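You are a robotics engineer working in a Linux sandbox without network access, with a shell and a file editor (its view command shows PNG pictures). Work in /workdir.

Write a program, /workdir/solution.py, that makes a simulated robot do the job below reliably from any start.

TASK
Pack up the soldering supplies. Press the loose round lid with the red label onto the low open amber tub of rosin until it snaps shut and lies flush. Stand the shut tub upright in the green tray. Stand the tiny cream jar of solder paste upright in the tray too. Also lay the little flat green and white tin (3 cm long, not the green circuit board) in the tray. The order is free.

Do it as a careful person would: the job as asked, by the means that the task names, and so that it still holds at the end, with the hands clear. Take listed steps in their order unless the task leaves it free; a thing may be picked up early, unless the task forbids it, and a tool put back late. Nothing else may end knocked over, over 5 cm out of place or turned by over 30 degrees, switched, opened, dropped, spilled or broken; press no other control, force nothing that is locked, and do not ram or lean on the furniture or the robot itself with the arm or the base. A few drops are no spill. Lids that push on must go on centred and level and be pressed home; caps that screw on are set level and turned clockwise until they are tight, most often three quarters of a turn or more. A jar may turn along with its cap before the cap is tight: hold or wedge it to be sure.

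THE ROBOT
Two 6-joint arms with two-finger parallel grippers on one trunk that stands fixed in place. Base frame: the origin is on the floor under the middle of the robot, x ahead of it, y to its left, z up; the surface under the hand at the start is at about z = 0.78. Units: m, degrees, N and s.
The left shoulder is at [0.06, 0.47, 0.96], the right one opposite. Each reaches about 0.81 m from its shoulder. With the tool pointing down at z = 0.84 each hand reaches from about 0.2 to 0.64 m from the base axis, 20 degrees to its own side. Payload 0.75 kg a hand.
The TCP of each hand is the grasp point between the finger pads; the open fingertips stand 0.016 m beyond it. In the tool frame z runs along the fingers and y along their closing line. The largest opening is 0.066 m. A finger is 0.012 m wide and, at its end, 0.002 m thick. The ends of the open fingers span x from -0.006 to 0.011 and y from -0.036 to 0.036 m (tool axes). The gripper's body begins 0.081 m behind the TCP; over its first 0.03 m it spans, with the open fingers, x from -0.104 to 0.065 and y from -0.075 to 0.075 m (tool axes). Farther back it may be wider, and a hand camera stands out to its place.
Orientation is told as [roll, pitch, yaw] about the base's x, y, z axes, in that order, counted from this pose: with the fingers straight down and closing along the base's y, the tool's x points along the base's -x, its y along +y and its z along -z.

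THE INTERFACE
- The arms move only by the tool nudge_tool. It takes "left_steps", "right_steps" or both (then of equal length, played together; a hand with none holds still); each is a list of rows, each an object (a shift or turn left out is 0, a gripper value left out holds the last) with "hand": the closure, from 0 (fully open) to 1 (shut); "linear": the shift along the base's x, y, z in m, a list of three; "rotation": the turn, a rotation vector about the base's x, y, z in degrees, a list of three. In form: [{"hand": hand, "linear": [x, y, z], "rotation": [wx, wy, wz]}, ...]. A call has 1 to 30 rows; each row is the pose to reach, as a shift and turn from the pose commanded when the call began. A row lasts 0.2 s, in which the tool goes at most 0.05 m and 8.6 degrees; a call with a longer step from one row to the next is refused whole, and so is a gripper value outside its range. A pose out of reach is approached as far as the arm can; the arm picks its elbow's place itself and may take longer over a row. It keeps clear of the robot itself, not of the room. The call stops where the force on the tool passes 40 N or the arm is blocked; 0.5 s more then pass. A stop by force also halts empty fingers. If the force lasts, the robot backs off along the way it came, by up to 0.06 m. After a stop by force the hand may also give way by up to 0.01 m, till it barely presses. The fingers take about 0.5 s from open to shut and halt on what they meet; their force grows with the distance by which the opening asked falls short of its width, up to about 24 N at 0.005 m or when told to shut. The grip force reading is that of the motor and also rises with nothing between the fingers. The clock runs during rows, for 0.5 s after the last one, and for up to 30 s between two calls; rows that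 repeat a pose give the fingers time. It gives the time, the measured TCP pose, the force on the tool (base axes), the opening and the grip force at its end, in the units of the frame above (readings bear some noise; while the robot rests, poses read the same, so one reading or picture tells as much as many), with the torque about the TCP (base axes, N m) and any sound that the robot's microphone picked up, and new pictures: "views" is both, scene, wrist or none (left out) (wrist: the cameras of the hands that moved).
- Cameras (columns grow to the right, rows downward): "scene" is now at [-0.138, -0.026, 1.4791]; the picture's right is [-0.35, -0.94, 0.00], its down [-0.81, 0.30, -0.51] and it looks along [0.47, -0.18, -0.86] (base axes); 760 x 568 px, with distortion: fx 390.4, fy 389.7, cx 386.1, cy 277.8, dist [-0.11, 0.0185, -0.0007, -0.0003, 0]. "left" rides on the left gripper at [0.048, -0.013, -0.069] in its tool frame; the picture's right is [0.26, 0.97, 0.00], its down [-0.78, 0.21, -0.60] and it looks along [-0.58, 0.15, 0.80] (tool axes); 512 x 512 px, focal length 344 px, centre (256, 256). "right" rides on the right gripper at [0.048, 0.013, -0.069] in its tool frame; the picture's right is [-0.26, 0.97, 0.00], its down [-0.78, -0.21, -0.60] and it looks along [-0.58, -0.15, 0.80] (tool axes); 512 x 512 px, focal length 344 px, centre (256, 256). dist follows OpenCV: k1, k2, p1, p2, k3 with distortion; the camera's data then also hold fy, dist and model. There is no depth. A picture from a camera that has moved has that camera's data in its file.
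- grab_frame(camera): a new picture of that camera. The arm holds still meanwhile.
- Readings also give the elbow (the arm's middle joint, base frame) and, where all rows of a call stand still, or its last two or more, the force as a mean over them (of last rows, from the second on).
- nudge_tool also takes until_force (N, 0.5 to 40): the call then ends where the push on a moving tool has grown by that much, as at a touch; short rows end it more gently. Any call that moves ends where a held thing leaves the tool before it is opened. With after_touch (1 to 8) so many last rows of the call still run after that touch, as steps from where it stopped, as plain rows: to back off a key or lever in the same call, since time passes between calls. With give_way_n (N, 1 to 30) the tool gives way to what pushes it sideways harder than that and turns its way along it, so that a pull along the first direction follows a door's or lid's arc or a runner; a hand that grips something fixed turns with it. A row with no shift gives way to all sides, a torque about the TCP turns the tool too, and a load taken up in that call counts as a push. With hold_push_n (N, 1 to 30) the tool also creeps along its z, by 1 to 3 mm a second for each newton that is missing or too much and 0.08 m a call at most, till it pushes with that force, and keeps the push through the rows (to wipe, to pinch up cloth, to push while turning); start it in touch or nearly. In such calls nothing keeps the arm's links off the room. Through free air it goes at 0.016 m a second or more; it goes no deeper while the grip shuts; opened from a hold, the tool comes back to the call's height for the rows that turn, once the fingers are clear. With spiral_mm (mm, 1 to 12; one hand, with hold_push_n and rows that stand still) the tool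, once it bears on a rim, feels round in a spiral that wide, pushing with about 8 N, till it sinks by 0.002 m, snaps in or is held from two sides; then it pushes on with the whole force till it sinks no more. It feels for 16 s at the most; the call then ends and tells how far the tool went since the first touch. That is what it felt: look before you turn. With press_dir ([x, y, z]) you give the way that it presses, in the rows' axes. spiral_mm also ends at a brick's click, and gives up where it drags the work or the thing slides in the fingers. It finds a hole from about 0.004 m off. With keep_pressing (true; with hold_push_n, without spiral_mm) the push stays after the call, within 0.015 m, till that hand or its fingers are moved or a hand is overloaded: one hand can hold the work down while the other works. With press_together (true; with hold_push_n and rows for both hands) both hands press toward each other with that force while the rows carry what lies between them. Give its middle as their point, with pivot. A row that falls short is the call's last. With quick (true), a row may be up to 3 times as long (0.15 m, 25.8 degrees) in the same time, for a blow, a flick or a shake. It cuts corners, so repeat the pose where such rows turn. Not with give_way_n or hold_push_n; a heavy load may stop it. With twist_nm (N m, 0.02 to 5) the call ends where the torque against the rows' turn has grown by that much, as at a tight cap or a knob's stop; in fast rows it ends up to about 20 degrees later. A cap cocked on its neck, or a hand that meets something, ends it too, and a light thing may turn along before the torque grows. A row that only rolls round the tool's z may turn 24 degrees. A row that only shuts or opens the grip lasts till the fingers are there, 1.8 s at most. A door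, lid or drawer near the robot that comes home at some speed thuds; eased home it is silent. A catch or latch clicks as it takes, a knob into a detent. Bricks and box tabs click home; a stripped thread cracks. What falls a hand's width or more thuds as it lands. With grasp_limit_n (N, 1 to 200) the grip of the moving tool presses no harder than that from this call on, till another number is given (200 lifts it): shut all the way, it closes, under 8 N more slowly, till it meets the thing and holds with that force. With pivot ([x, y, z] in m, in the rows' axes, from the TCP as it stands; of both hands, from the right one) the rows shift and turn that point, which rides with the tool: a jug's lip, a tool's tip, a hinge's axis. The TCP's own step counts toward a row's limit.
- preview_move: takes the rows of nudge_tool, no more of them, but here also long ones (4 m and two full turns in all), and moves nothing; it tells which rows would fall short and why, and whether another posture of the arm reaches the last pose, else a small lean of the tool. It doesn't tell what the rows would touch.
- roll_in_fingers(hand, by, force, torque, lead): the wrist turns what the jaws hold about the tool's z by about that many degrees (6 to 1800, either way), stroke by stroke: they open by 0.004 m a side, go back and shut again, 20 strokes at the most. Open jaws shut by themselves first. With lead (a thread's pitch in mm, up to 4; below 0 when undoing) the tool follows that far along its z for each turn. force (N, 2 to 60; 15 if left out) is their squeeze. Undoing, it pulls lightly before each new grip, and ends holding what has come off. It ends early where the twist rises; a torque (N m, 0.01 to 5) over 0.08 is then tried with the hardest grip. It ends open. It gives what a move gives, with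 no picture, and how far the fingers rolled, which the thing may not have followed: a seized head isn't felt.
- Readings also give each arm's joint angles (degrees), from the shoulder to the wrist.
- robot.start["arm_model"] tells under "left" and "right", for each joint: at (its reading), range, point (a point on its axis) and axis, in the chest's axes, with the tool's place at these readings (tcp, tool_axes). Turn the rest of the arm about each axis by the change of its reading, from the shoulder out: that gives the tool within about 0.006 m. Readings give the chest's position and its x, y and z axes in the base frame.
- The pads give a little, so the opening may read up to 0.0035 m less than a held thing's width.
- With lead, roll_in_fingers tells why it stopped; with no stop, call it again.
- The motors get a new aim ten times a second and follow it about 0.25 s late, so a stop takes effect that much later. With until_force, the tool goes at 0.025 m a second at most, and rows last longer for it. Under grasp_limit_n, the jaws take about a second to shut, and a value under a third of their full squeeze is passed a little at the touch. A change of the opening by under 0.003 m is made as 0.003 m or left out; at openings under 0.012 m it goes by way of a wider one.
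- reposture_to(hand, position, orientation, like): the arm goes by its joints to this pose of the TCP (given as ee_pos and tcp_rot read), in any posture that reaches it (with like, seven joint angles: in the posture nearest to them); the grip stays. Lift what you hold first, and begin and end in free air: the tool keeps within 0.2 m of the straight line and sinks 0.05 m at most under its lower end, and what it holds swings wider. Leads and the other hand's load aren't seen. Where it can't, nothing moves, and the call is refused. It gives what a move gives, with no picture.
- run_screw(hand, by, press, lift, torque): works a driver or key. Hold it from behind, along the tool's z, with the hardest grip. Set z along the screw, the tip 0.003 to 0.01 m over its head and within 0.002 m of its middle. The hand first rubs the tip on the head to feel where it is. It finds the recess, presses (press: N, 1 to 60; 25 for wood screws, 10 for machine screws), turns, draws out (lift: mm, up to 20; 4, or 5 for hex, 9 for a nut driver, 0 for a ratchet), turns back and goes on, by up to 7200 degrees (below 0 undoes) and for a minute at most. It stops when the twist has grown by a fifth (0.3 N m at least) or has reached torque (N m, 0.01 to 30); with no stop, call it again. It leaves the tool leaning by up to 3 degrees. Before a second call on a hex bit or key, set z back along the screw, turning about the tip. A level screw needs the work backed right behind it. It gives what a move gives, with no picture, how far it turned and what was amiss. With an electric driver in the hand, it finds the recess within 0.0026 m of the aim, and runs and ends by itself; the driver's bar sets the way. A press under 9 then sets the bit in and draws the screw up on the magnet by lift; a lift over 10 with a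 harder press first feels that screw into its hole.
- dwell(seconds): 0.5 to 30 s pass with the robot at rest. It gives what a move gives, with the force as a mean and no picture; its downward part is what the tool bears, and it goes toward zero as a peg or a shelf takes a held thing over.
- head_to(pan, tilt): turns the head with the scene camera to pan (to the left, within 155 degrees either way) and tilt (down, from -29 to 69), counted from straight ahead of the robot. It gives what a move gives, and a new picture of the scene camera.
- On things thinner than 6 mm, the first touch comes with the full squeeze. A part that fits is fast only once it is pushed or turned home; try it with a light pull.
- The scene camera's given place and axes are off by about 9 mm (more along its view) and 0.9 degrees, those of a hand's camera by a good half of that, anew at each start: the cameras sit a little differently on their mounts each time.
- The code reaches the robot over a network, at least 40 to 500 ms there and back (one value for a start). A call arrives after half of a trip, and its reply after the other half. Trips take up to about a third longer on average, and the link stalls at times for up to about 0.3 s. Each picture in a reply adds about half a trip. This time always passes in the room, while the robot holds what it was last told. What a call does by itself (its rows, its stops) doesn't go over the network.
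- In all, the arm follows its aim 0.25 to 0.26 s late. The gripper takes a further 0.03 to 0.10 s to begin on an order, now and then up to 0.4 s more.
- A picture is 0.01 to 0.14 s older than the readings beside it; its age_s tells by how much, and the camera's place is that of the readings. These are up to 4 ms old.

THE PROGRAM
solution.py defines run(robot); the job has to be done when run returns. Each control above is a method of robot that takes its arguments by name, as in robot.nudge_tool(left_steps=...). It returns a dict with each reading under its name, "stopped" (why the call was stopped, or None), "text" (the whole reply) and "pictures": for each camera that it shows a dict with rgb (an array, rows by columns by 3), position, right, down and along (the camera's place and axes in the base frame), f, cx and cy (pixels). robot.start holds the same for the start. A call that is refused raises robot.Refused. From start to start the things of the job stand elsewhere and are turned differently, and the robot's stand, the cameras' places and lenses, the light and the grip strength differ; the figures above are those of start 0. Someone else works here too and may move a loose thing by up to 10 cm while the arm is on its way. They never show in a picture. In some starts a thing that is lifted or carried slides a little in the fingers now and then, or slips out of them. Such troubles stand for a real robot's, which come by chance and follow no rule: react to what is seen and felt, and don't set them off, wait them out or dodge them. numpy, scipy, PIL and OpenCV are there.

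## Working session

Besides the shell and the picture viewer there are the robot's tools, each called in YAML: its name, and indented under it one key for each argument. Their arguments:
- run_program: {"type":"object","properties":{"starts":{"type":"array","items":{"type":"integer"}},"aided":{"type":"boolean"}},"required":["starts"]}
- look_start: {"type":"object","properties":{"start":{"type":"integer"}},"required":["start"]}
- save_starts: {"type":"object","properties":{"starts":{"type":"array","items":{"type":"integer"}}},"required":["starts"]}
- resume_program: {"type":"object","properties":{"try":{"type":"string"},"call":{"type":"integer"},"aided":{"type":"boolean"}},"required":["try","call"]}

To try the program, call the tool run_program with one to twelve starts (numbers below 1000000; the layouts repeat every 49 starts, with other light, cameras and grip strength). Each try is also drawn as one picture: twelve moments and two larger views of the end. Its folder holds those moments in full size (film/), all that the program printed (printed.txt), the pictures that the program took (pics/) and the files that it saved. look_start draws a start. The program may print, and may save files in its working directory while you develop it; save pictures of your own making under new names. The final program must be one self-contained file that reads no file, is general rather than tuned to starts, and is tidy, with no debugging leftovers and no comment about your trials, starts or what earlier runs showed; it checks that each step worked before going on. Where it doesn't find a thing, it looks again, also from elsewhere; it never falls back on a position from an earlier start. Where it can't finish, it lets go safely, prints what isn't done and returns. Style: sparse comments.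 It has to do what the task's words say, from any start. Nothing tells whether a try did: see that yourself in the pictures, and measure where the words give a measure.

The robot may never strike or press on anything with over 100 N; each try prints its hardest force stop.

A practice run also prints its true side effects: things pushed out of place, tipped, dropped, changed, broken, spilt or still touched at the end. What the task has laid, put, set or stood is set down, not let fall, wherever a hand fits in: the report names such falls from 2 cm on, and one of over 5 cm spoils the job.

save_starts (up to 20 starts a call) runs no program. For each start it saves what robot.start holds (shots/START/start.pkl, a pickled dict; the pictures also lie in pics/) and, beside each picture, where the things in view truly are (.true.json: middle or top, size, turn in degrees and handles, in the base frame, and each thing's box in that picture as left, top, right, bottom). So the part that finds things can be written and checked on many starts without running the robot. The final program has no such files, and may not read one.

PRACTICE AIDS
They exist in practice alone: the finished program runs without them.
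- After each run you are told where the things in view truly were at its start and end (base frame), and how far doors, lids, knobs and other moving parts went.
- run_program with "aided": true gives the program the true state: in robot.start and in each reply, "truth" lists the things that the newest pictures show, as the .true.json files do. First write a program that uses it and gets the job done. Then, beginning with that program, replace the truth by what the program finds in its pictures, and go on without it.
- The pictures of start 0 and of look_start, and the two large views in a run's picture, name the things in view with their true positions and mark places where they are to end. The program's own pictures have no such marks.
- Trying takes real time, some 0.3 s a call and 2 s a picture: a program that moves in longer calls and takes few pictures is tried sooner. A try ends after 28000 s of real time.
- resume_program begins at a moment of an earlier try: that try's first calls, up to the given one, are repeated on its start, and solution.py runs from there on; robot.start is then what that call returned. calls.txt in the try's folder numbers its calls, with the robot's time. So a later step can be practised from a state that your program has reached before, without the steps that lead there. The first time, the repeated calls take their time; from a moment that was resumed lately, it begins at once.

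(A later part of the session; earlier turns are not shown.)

run_program:
  starts: [40,41,42,43,44,45,46,47,48,376]

```text
start 40: the program ran to its end; ended at 496 s after 222 calls; force stops 0; side effects: none; picture: runs/047_start40/film.png
truly, at the start (base frame, m): rosin tub middle [0.35, 0.035, 0.791], turned 21.0 degrees; solder wick tin middle [0.428, 0.09, 0.783], turned 36.0 degrees; finished tray top [0.38, -0.143, 0.784], turned -142.0 degrees; solder paste jar middle [0.25, 0.01, 0.795], turned -90.0 degrees; lid middle [0.28, 0.15, 0.784], turned -90.0 degrees; tray for finished repairs middle [0.38, -0.143, 0.793], turned -142.0 degrees; lid middle [0.25, 0.01, 0.807], turned -90.0 degrees; soldering iron middle [0.515, 0.126, 0.811], turned 0.0 degrees; iron rest middle [0.515, 0.135, 0.8], turned -90.0 degrees; speaker board middle [0.475, 0.0, 0.781], turned -90.0 degrees; brass wool middle [0.625, 0.1, 0.794]; brass wool pot middle [0.625, 0.1, 0.795], turned -90.0 degrees; yellow cloth middle [0.661, -0.234, 0.783], its own corners [[0.58, -0.162, 0.787], [0.59, -0.309, 0.783], [0.737, -0.304, 0.784], [0.724, -0.161, 0.783]], 100% lying open; screw dish middle [0.645, 0.2, 0.787], turned -90.0 degrees; iron cord middle [0.502, 0.398, 0.786]; spare battery middle [0.672, -0.075, 0.782], turned 94.0 degrees
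truly, at the end (base frame, m): rosin tub middle [0.353, -0.112, 0.795], turned 18.0 degrees; solder wick tin middle [0.39, -0.158, 0.787], turned 51.0 degrees; finished tray top [0.38, -0.143, 0.784], turned -142.0 degrees; solder paste jar middle [0.417, -0.181, 0.799], turned -119.0 degrees; iron cord middle [0.502, 0.398, 0.786]; lid middle [0.417, -0.181, 0.811], turned -119.0 degrees; station heat knob middle [0.599, 0.414, 0.807], turned to -120.0 degrees (shut -120.0, open 120.0); SIM adapter middle [0.582, 0.423, 0.781], turned 4.0 degrees; tray for finished repairs middle [0.38, -0.143, 0.793], turned -142.0 degrees; plastic card middle [0.616, 0.456, 0.78], turned -178.0 degrees; lid middle [0.353, -0.112, 0.804], turned -85.0 degrees; soldering station middle [0.638, 0.394, 0.805], turned -148.0 degrees; soldering iron middle [0.515, 0.126, 0.811], turned 0.0 degrees; sticker film middle [0.628, 0.504, 0.781], turned -166.0 degrees; iron rest middle [0.515, 0.135, 0.8], turned -90.0 degrees; SIM adapter middle [0.646, 0.546, 0.78], turned -147.0 degrees
truly, parts that move: station heat knob turns from -120 (shut) to 120 (open) degrees: -120 at the start, -120 to -120 on the way, -120 at the end

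start 41: the program ran to its end; ended at 424 s after 194 calls; force stops 0; side effects: none; picture: runs/047_start41/film.png
truly, at the start (base frame, m): rosin tub middle [0.444, 0.023, 0.791], turned -165.0 degrees; solder wick tin middle [0.345, -0.02, 0.783], turned -68.0 degrees; finished tray top [0.419, -0.189, 0.784], turned -107.0 degrees; solder paste jar middle [0.3, 0.01, 0.795], turned -90.0 degrees; lid middle [0.3, 0.01, 0.807], turned -90.0 degrees; lid middle [0.33, 0.15, 0.784], turned -90.0 degrees; soldering iron middle [0.565, 0.126, 0.811], turned 0.0 degrees; speaker board middle [0.525, 0.0, 0.781], turned -90.0 degrees; tray for finished repairs middle [0.419, -0.189, 0.793], turned -107.0 degrees; iron rest middle [0.565, 0.135, 0.8], turned -90.0 degrees; brass wool middle [0.675, 0.1, 0.794]; brass wool pot middle [0.675, 0.1, 0.795], turned -90.0 degrees; screw dish middle [0.695, 0.2, 0.787], turned -90.0 degrees; iron cord middle [0.552, 0.398, 0.786]; new speaker middle [0.725, -0.015, 0.782], turned -90.0 degrees
truly, at the end (base frame, m): rosin tub middle [0.461, -0.199, 0.795], turned 151.0 degrees; solder wick tin middle [0.403, -0.183, 0.787], turned -82.0 degrees; finished tray top [0.42, -0.188, 0.784], turned -107.0 degrees; solder paste jar middle [0.361, -0.169, 0.799], turned -149.0 degrees; iron cord middle [0.552, 0.398, 0.786]; lid middle [0.361, -0.169, 0.811], turned -149.0 degrees; lid middle [0.461, -0.199, 0.804], turned -134.0 degrees; tray for finished repairs middle [0.42, -0.188, 0.793], turned -107.0 degrees; station heat knob middle [0.649, 0.414, 0.807], turned to -120.0 degrees (shut -120.0, open 120.0); SIM adapter middle [0.632, 0.423, 0.781], turned 4.0 degrees; plastic card middle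 [0.666, 0.456, 0.78], turned -178.0 degrees; soldering iron middle [0.565, 0.126, 0.811], turned 0.0 degrees; soldering station middle [0.688, 0.394, 0.805], turned -148.0 degrees; sticker film middle [0.678, 0.503, 0.781], turned -166.0 degrees; iron rest middle [0.565, 0.135, 0.8], turned -90.0 degrees; SIM adapter middle [0.696, 0.546, 0.78], turned -147.0 degrees
truly, parts that move: station heat knob turns from -120 (shut) to 120 (open) degrees: -120 at the start, -120 to -120 on the way, -120 at the end; station power switch turns from -10 (shut) to 10 (open) degrees: -10 at the start, -10 to -10 on the way, -10 at the end

start 42: the program ran to its end; ended at 403 s after 204 calls; force stops 0; side effects: none; picture: runs/047_start42/film.png
truly, at the start (base frame, m): rosin tub middle [0.447, 0.098, 0.791], turned -119.0 degrees; solder wick tin middle [0.347, -0.016, 0.783], turned -76.0 degrees; finished tray top [0.413, -0.184, 0.784], turned 179.0 degrees; solder paste jar middle [0.3, -0.04, 0.795], turned -90.0 degrees; tray for finished repairs middle [0.413, -0.184, 0.793], turned 179.0 degrees; lid middle [0.3, -0.04, 0.807], turned -90.0 degrees; speaker board middle [0.525, -0.05, 0.781], turned -90.0 degrees; lid middle [0.33, 0.1, 0.784], turned -90.0 degrees; soldering iron middle [0.565, 0.076, 0.811], turned 0.0 degrees; iron rest middle [0.565, 0.085, 0.8], turned -90.0 degrees; yellow cloth middle [0.711, -0.284, 0.783], its own corners [[0.63, -0.212, 0.787], [0.64, -0.359, 0.783], [0.787, -0.354, 0.784], [0.774, -0.211, 0.783]], 100% lying open; spare battery middle [0.722, -0.125, 0.782], turned 94.0 degrees; new speaker middle [0.725, -0.065, 0.782], turned -90.0 degrees; brass wool middle [0.675, 0.05, 0.794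]; brass wool pot middle [0.675, 0.05, 0.795], turned -90.0 degrees
truly, at the end (base frame, m): rosin tub middle [0.413, -0.145, 0.795], turned -164.0 degrees; solder wick tin middle [0.415, -0.202, 0.787], turned -1.0 degrees; finished tray top [0.413, -0.184, 0.784], turned 179.0 degrees; solder paste jar middle [0.415, -0.243, 0.799], turned -74.0 degrees; lid middle [0.415, -0.243, 0.811], turned -74.0 degrees; iron cord middle [0.552, 0.348, 0.786]; tray for finished repairs middle [0.413, -0.184, 0.793], turned 179.0 degrees; lid middle [0.413, -0.145, 0.804], turned -128.0 degrees; station heat knob middle [0.649, 0.364, 0.807], turned to -120.0 degrees (shut -120.0, open 120.0); plastic card middle [0.666, 0.406, 0.78], turned -178.0 degrees; sticker film middle [0.678, 0.453, 0.781], turned -166.0 degrees; soldering station middle [0.688, 0.344, 0.805], turned -148.0 degrees
truly, parts that move: station heat knob turns from -120 (shut) to 120 (open) degrees: -120 at the start, -120 to -120 on the way, -120 at the end; station power switch turns from -10 (shut) to 10 (open) degrees: -10 at the start, -10 to -10 on the way, -10 at the end; top drawer slides from 0 (shut) to 273 (open) mm: 0 at the start, 0 to 0 on the way, 0 at the end

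start 43: the program ran to its end; ended at 368 s after 185 calls; force stops 0; side effects: none; picture: runs/047_start43/film.png
truly, at the start (base frame, m): rosin tub middle [0.446, 0.065, 0.791], turned 17.0 degrees; solder wick tin middle [0.369, 0.033, 0.783], turned -20.0 degrees; finished tray top [0.393, -0.172, 0.784], turned 84.0 degrees; solder paste jar middle [0.3, 0.01, 0.795], turned -90.0 degrees; lid middle [0.33, 0.15, 0.784], turned -90.0 degrees; lid middle [0.3, 0.01, 0.807], turned -90.0 degrees; soldering iron middle [0.565, 0.126, 0.811], turned 0.0 degrees; iron rest middle [0.565, 0.135, 0.8], turned -90.0 degrees; speaker board middle [0.525, 0.0, 0.781], turned -90.0 degrees; tray for finished repairs middle [0.393, -0.172, 0.793], turned 84.0 degrees; brass wool middle [0.675, 0.1, 0.794]; brass wool pot middle [0.675, 0.1, 0.795], turned -90.0 degrees; screw dish middle [0.695, 0.2, 0.787], turned -90.0 degrees; iron cord middle [0.552, 0.398, 0.786]; new speaker middle [0.725, -0.015, 0.782], turned -90.0 degrees; solder dispenser middle [0.76, 0.135, 0.786], turned -82.0 degrees
truly, at the end (base frame, m): rosin tub middle [0.434, -0.177, 0.795], turned -10.0 degrees; solder wick tin middle [0.375, -0.17, 0.787], turned -94.0 degrees; finished tray top [0.393, -0.172, 0.784], turned 84.0 degrees; solder paste jar middle [0.331, -0.166, 0.799], turned -149.0 degrees; lid middle [0.331, -0.166, 0.811], turned -149.0 degrees; iron cord middle [0.552, 0.398, 0.786]; lid middle [0.434, -0.177, 0.804], turned -118.0 degrees; tray for finished repairs middle [0.393, -0.172, 0.793], turned 84.0 degrees; plastic card middle [0.666, 0.456, 0.78], turned -178.0 degrees; soldering iron middle [0.565, 0.126, 0.811], turned 0.0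 degrees; soldering station middle [0.688, 0.394, 0.805], turned -148.0 degrees; iron rest middle [0.565, 0.135, 0.8], turned -90.0 degrees
truly, parts that move: station heat knob turns from -120 (shut) to 120 (open) degrees: -120 at the start, -120 to -120 on the way, -120 at the end

start 44: the program ran to its end; ended at 433 s after 197 calls; force stops 0; side effects: none; picture: runs/047_start44/film.png
truly, at the start (base frame, m): rosin tub middle [0.497, 0.09, 0.791], turned -161.0 degrees; solder wick tin middle [0.5, -0.063, 0.783], turned 37.0 degrees; finished tray top [0.434, -0.201, 0.784], turned -163.0 degrees; solder paste jar middle [0.35, -0.04, 0.795], turned -90.0 degrees; lid middle [0.38, 0.1, 0.784], turned -90.0 degrees; lid middle [0.35, -0.04, 0.807], turned -90.0 degrees; tray for finished repairs middle [0.434, -0.201, 0.793], turned -163.0 degrees; soldering iron middle [0.615, 0.076, 0.811], turned 0.0 degrees; iron rest middle [0.615, 0.085, 0.8], turned -90.0 degrees; speaker board middle [0.575, -0.05, 0.781], turned -90.0 degrees; iron cord middle [0.602, 0.348, 0.786]; brass wool middle [0.725, 0.05, 0.794]; brass wool pot middle [0.725, 0.05, 0.795], turned -90.0 degrees
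truly, at the end (base frame, m): rosin tub middle [0.422, -0.164, 0.795], turned 175.0 degrees; solder wick tin middle [0.438, -0.218, 0.787], turned -38.0 degrees; finished tray top [0.434, -0.201, 0.784], turned -163.0 degrees; solder paste jar middle [0.452, -0.258, 0.799], turned -59.0 degrees; lid middle [0.452, -0.258, 0.811], turned -59.0 degrees; tray for finished repairs middle [0.434, -0.201, 0.793], turned -163.0 degrees; lid middle [0.422, -0.164, 0.804], turned -114.0 degrees; iron cord middle [0.602, 0.348, 0.786]; station heat knob middle [0.699, 0.364, 0.807], turned to -120.0 degrees (shut -120.0, open 120.0); plastic card middle [0.716, 0.406, 0.78], turned -178.0 degrees
truly, parts that move: station heat knob turns from -120 (shut) to 120 (open) degrees: -120 at the start, -120 to -120 on the way, -120 at the end; top drawer slides from 0 (shut) to 273 (open) mm: 0 at the start, 0 to 0 on the way, 0 at the end

start 45: the program ran to its end; ended at 486 s after 223 calls; force stops 0; side effects: none; picture: runs/047_start45/film.png
truly, at the start (base frame, m): rosin tub middle [0.406, 0.131, 0.791], turned -87.0 degrees; solder wick tin middle [0.398, 0.063, 0.783], turned 32.0 degrees; finished tray top [0.332, -0.131, 0.784], turned -109.0 degrees; solder paste jar middle [0.3, 0.01, 0.795], turned -90.0 degrees; lid middle [0.33, 0.15, 0.784], turned -90.0 degrees; lid middle [0.3, 0.01, 0.807], turned -90.0 degrees; soldering iron middle [0.565, 0.126, 0.811], turned 0.0 degrees; tray for finished repairs middle [0.332, -0.131, 0.793], turned -109.0 degrees; iron rest middle [0.565, 0.135, 0.8], turned -90.0 degrees; iron cord middle [0.552, 0.398, 0.786]; speaker board middle [0.525, 0.0, 0.781], turned -90.0 degrees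; brass wool middle [0.675, 0.1, 0.794]; brass wool pot middle [0.675, 0.1, 0.795], turned -90.0 degrees; screw dish middle [0.695, 0.2, 0.787], turned -90.0 degrees; station heat knob middle [0.649, 0.414, 0.807], turned to -120.0 degrees (shut -120.0, open 120.0); SIM adapter middle [0.632, 0.423, 0.781], turned 4.0 degrees
truly, at the end (base frame, m): rosin tub middle [0.371, -0.144, 0.795], turned -130.0 degrees; solder wick tin middle [0.315, -0.126, 0.787], turned -102.0 degrees; finished tray top [0.332, -0.131, 0.784], turned -109.0 degrees; solder paste jar middle [0.278, -0.11, 0.799], turned -149.0 degrees; iron cord middle [0.552, 0.398, 0.786]; lid middle [0.371, -0.144, 0.804], turned -134.0 degrees; tray for finished repairs middle [0.332, -0.131, 0.793], turned -109.0 degrees; lid middle [0.278, -0.11, 0.811], turned -149.0 degrees; station heat knob middle [0.649, 0.414, 0.807], turned to -120.0 degrees (shut -120.0, open 120.0); plastic card middle [0.665, 0.457, 0.78], turned -178.0 degrees; soldering iron middle [0.565, 0.126, 0.811], turned 0.0 degrees; soldering station middle [0.688, 0.394, 0.805], turned -148.0 degrees; sticker film middle [0.678, 0.504, 0.781], turned -166.0 degrees; iron rest middle [0.565, 0.135, 0.8], turned -90.0 degrees
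truly, parts that move: station heat knob turns from -120 (shut) to 120 (open) degrees: -120 at the start, -120 to -120 on the way, -120 at the end

start 46: the program ran to its end; ended at 449 s after 200 calls; force stops 0; side effects: none; picture: runs/047_start46/film.png
truly, at the start (base frame, m): rosin tub middle [0.435, 0.059, 0.791], turned -112.0 degrees; solder wick tin middle [0.451, -0.008, 0.783], turned -167.0 degrees; finished tray top [0.416, -0.214, 0.784], turned 19.0 degrees; solder paste jar middle [0.3, -0.04, 0.795], turned -90.0 degrees; lid middle [0.33, 0.1, 0.784], turned -90.0 degrees; lid middle [0.3, -0.04, 0.807], turned -90.0 degrees; tray for finished repairs middle [0.416, -0.214, 0.793], turned 19.0 degrees; soldering iron middle [0.565, 0.076, 0.811], turned 0.0 degrees; speaker board middle [0.525, -0.05, 0.781], turned -90.0 degrees; iron rest middle [0.565, 0.085, 0.8], turned -90.0 degrees; brass wool middle [0.675, 0.05, 0.794]; brass wool pot middle [0.675, 0.05, 0.795], turned -90.0 degrees; iron cord middle [0.552, 0.348, 0.786]; screw dish middle [0.695, 0.15, 0.787], turned -90.0 degrees
truly, at the end (base frame, m): rosin tub middle [0.403, -0.178, 0.795], turned -139.0 degrees; solder wick tin middle [0.422, -0.231, 0.787], turned 103.0 degrees; finished tray top [0.416, -0.214, 0.784], turned 19.0 degrees; solder paste jar middle [0.435, -0.27, 0.799], turned -59.0 degrees; lid middle [0.435, -0.27, 0.811], turned -59.0 degrees; tray for finished repairs middle [0.416, -0.214, 0.793], turned 19.0 degrees; lid middle [0.403, -0.178, 0.804], turned -114.0 degrees; iron cord middle [0.552, 0.348, 0.786]; station heat knob middle [0.649, 0.364, 0.807], turned to -120.0 degrees (shut -120.0, open 120.0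); SIM adapter middle [0.632, 0.373, 0.781], turned 4.0 degrees; plastic card middle [0.665, 0.407, 0.78], turned -178.0 degrees; sticker film middle [0.678, 0.454, 0.781], turned -166.0 degrees; soldering station middle [0.688, 0.344, 0.805], turned -148.0 degrees; soldering iron middle [0.565, 0.076, 0.811], turned 0.0 degrees
truly, parts that move: station heat knob turns from -120 (shut) to 120 (open) degrees: -120 at the start, -120 to -120 on the way, -120 at the end

start 47: the program ran to its end; ended at 391 s after 194 calls; force stops 0; side effects: none; picture: runs/047_start47/film.png
truly, at the start (base frame, m): rosin tub middle [0.39, -0.031, 0.791], turned 40.0 degrees; solder wick tin middle [0.393, -0.113, 0.783], turned 37.0 degrees; finished tray top [0.324, -0.227, 0.784], turned -80.0 degrees; solder paste jar middle [0.3, -0.04, 0.795], turned -90.0 degrees; lid middle [0.3, -0.04, 0.807], turned -90.0 degrees; tray for finished repairs middle [0.324, -0.227, 0.793], turned -80.0 degrees; lid middle [0.33, 0.1, 0.784], turned -90.0 degrees; speaker board middle [0.525, -0.05, 0.781], turned -90.0 degrees; yellow cloth middle [0.711, -0.284, 0.783], its own corners [[0.63, -0.212, 0.787], [0.64, -0.359, 0.783], [0.787, -0.354, 0.784], [0.774, -0.21, 0.783]], 100% lying open; soldering iron middle [0.565, 0.076, 0.811], turned 0.0 degrees; iron rest middle [0.565, 0.085, 0.8], turned -90.0 degrees; spare battery middle [0.722, -0.125, 0.782], turned 94.0 degrees
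truly, at the end (base frame, m): rosin tub middle [0.365, -0.22, 0.795], turned 56.0 degrees; solder wick tin middle [0.307, -0.227, 0.787], turned 37.0 degrees; finished tray top [0.324, -0.227, 0.784], turned -80.0 degrees; solder paste jar middle [0.262, -0.237, 0.799], turned -134.0 degrees; lid middle [0.262, -0.237, 0.811], turned -134.0 degrees; lid middle [0.365, -0.22, 0.804], turned -100.0 degrees; tray for finished repairs middle [0.324, -0.227, 0.793], turned -80.0 degrees; iron cord middle [0.552, 0.348, 0.786]; station heat knob middle [0.649, 0.364, 0.807], turned to -120.0 degrees (shut -120.0, open 120.0); SIM adapter middle [0.632, 0.373, 0.781], turned 4.0 degrees; plastic card middle [0.665, 0.407, 0.78], turned -178.0 degrees; sticker film middle [0.678, 0.454, 0.781], turned -166.0 degrees; soldering station middle [0.688, 0.344, 0.805], turned -148.0 degrees; SIM adapter middle [0.696, 0.496, 0.78], turned -147.0 degrees
truly, parts that move: station heat knob turns from -120 (shut) to 120 (open) degrees: -120 at the start, -120 to -120 on the way, -120 at the end

start 48: the program ran to its end; ended at 420 s after 223 calls; force stops 0; side effects: none; picture: runs/047_start48/film.png
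truly, at the start (base frame, m): rosin tub middle [0.466, 0.12, 0.791], turned -170.0 degrees; solder wick tin middle [0.483, 0.056, 0.783], turned -83.0 degrees; finished tray top [0.501, -0.148, 0.784], turned 80.0 degrees; solder paste jar middle [0.35, 0.01, 0.795], turned -90.0 degrees; lid middle [0.35, 0.01, 0.807], turned -90.0 degrees; lid middle [0.38, 0.15, 0.784], turned -90.0 degrees; tray for finished repairs middle [0.501, -0.148, 0.793], turned 80.0 degrees; speaker board middle [0.575, 0.0, 0.781], turned -90.0 degrees; soldering iron middle [0.615, 0.126, 0.811], turned 0.0 degrees; iron rest middle [0.615, 0.135, 0.8], turned -90.0 degrees
truly, at the end (base frame, m): rosin tub middle [0.542, -0.153, 0.795], turned 163.0 degrees; solder wick tin middle [0.483, -0.146, 0.787], turned -83.0 degrees; finished tray top [0.501, -0.148, 0.784], turned 80.0 degrees; solder paste jar middle [0.443, -0.137, 0.799], turned -149.0 degrees; iron cord middle [0.602, 0.398, 0.786]; lid middle [0.443, -0.137, 0.811], turned -149.0 degrees; tray for finished repairs middle [0.501, -0.148, 0.793], turned 80.0 degrees; lid middle [0.542, -0.153, 0.804], turned -117.0 degrees; station heat knob middle [0.699, 0.414, 0.807], turned to -120.0 degrees (shut -120.0, open 120.0); SIM adapter middle [0.682, 0.423, 0.781], turned 4.0 degrees; soldering iron middle [0.615, 0.126, 0.811], turned 0.0 degrees
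truly, parts that move: station heat knob turns from -120 (shut) to 120 (open) degrees: -120 at the start, -120 to -120 on the way, -120 at the end; top drawer slides from 0 (shut) to 273 (open) mm: 0 at the start, 0 to 0 on the way, 0 at the end

start 376: the program ran to its end; ended at 392 s after 190 calls; force stops 0; side effects: none; picture: runs/047_start376/film.png
truly, at the start (base frame, m): rosin tub middle [0.397, 0.072, 0.791], turned 85.0 degrees; solder wick tin middle [0.314, 0.04, 0.783], turned 158.0 degrees; finished tray top [0.413, -0.21, 0.784], turned 170.0 degrees; solder paste jar middle [0.25, -0.04, 0.795], turned -90.0 degrees; tray for finished repairs middle [0.413, -0.21, 0.793], turned 170.0 degrees; lid middle [0.25, -0.04, 0.807], turned -90.0 degrees; lid middle [0.28, 0.1, 0.784], turned -90.0 degrees; yellow cloth middle [0.661, -0.284, 0.783], its own corners [[0.58, -0.212, 0.787], [0.59, -0.359, 0.783], [0.737, -0.354, 0.784], [0.724, -0.211, 0.783]], 100% lying open; speaker board middle [0.475, -0.05, 0.781], turned -90.0 degrees; soldering iron middle [0.515, 0.076, 0.811], turned 0.0 degrees; iron rest middle [0.515, 0.085, 0.8], turned -90.0 degrees; spare battery middle [0.672, -0.125, 0.782], turned 94.0 degrees; new speaker middle [0.675, -0.065, 0.782], turned -90.0 degrees; battery charger middle [0.76, -0.18, 0.789], turned -90.0 degrees; brass wool middle [0.625, 0.05, 0.794]; brass wool pot middle [0.625, 0.05, 0.795], turned -90.0 degrees
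truly, at the end (base frame, m): rosin tub middle [0.424, -0.165, 0.795], turned 40.0 degrees; solder wick tin middle [0.41, -0.228, 0.787], turned 143.0 degrees; finished tray top [0.413, -0.21, 0.784], turned 170.0 degrees; solder paste jar middle [0.398, -0.273, 0.799], turned -90.0 degrees; lid middle [0.398, -0.273, 0.811], turned -90.0 degrees; iron cord middle [0.502, 0.348, 0.786]; tray for finished repairs middle [0.413, -0.21, 0.793], turned 170.0 degrees; lid middle [0.424, -0.165, 0.804], turned -127.0 degrees; station heat knob middle [0.599, 0.364, 0.807], turned to -120.0 degrees (shut -120.0, open 120.0); SIM adapter middle [0.582, 0.373, 0.781], turned 4.0 degrees; plastic card middle [0.616, 0.406, 0.78], turned -178.0 degrees; sticker film middle [0.628, 0.454, 0.781], turned -166.0 degrees; soldering station middle [0.638, 0.344, 0.805], turned -148.0 degrees; SIM adapter middle [0.646, 0.496, 0.78], turned -147.0 degrees; connector strip middle [0.67, 0.461, 0.781], turned -165.0 degrees; yellow cloth middle [0.661, -0.284, 0.783], its own corners [[0.58, -0.212, 0.787], [0.59, -0.359, 0.783], [0.737, -0.354, 0.784], [0.724, -0.211, 0.783]], 100% lying open
truly, parts that move: station heat knob turns from -120 (shut) to 120 (open) degrees: -120 at the start, -120 to -120 on the way, -120 at the end
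```

```bash
cd /workdir; python3 - <<'E'
import numpy as np, glob
from PIL import Image, ImageDraw
D={40:((.38,-.143,-142),(.353,-.112),(.39,-.158),(.417,-.181)),
41:((.42,-.188,-107),(.461,-.199),(.403,-.183),(.361,-.169)),
42:((.413,-.184,179),(.413,-.145),(.415,-.202),(.415,-.243)),
43:((.393,-.172,84),(.434,-.177),(.375,-.17),(.331,-.166)),
44:((.434,-.201,-163),(.422,-.164),(.438,-.218),(.452,-.258)),
45:((.332,-.131,-109),(.371,-.144),(.315,-.126),(.278,-.11)),
46:((.416,-.214,19),(.403,-.178),(.422,-.231),(.435,-.27)),
47:((.324,-.227,-80),(.365,-.22),(.307,-.227),(.262,-.237)),
48:((.501,-.148,80),(.542,-.153),(.483,-.146),(.443,-.137)),
376:((.413,-.21,170),(.424,-.165),(.41,-.228),(.398,-.273))}
for s,(t,*xs) in D.items():
    a=np.radians(t[2]+90);R=np.array([[np.cos(a),-np.sin(a)],[np.sin(a),np.cos(a)]])
    print(s,[f"{n} {1000*(np.array([.092,.047])-abs((np.array(x)-t[:2])@R)-r).min():.0f} mm from wall" for n,x,r in zip(('tub','tin','jar'),xs,(.0315,.018,.0165))])
W=Image.new('RGB',(5*360,2*360))
for i,s in enumerate(D):
    f=sorted(glob.glob(f'runs/047_start{s}/pics/*.png'))[-2]
    im=Image.open(f).convert('RGB').resize((360,360));ImageDraw.Draw(im).text((5,5),str(s),fill='yellow');W.paste(im,(360*(i%5),360*(i//5)))
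W.save('/tmp/end.png')
E
cat runs/047_start*/printed.txt | wc -c; cat runs/04[456]_start*/printed.txt | sort | uniq -c; cmp solution.py runs/047_start40/solution.py && echo unchanged; grep -n "#" solution.py
```

```text
40 ['tub 13 mm from wall', 'tin 28 mm from wall', 'jar 23 mm from wall']
41 ['tub 14 mm from wall', 'tin 29 mm from wall', 'jar 14 mm from wall']
42 ['tub 15 mm from wall', 'tin 27 mm from wall', 'jar 17 mm from wall']
43 ['tub 15 mm from wall', 'tin 29 mm from wall', 'jar 13 mm from wall']
44 ['tub 15 mm from wall', 'tin 28 mm from wall', 'jar 16 mm from wall']
45 ['tub 15 mm from wall', 'tin 28 mm from wall', 'jar 18 mm from wall']
46 ['tub 15 mm from wall', 'tin 29 mm from wall', 'jar 16 mm from wall']
47 ['tub 15 mm from wall', 'tin 26 mm from wall', 'jar 13 mm from wall']
48 ['tub 13 mm from wall', 'tin 28 mm from wall', 'jar 16 mm from wall']
376 ['tub 12 mm from wall', 'tin 29 mm from wall', 'jar 11 mm from wall']
0
      1 Trying again: the shut tub has left the fingers.
      1 Trying again: the tin has left the fingers.
      3 Trying again: the tin is not where it was.
      5 Trying again: the tub is not where it was.
unchanged
293:# How far each joint's aim has to lead before friction lets it move.
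295:# How far the joints give under the arm's weight for each metre of reach.
668:        # Glare washes out the print, but not the outermost edge.
677:# Poses to look from, for the left arm: x, y, height; turn from straight out, tilt and bank in degrees.
837:# The lid's way onto the rim, near edge first: ahead and up in mm, tilt in degrees.
986:        # Fingertips that touch the tray would drag it along as they open.
```

View /tmp/end.png

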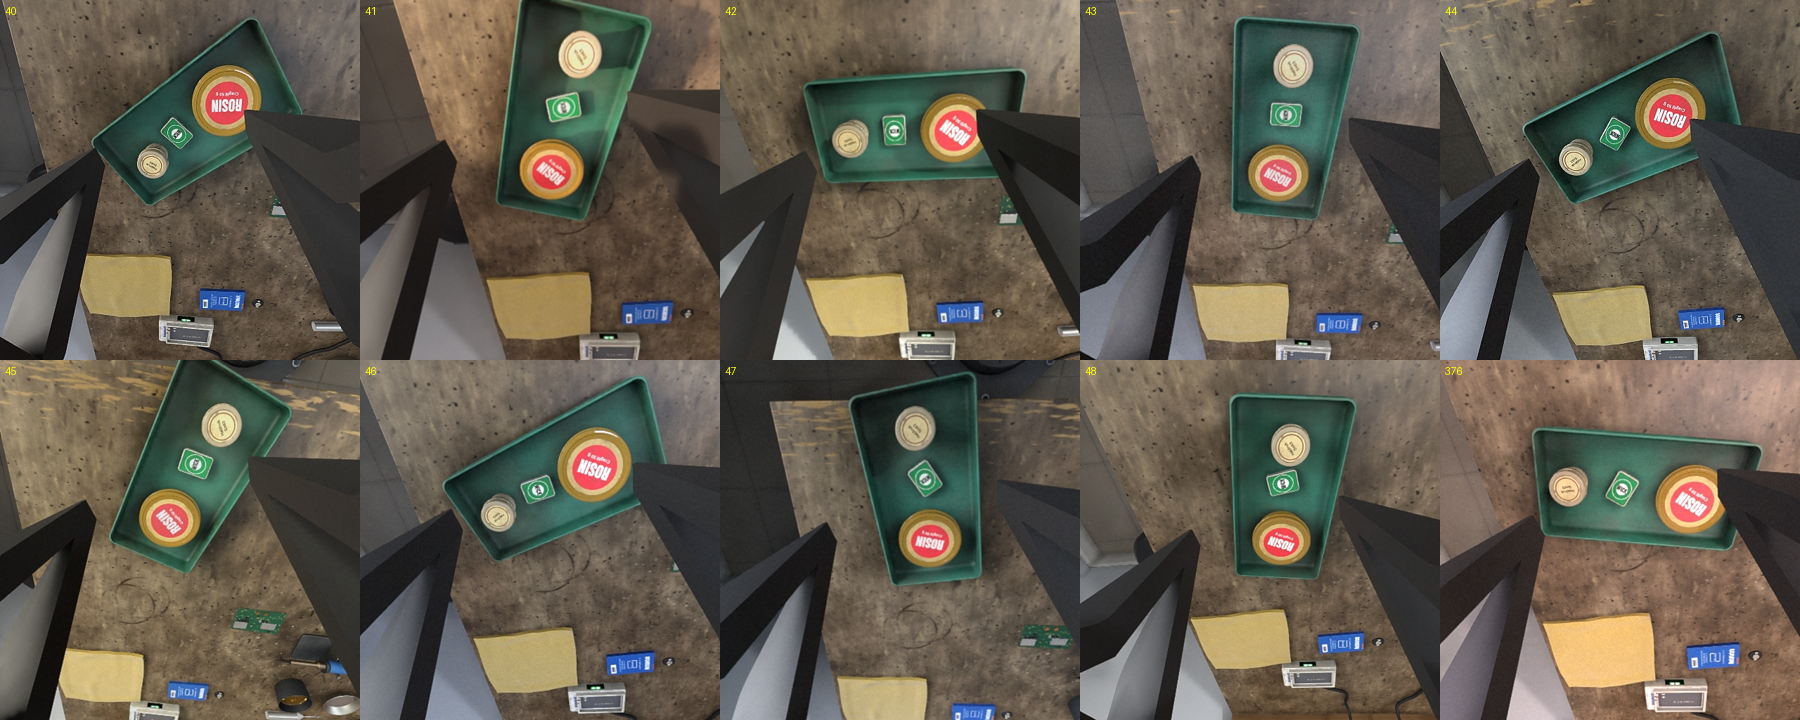

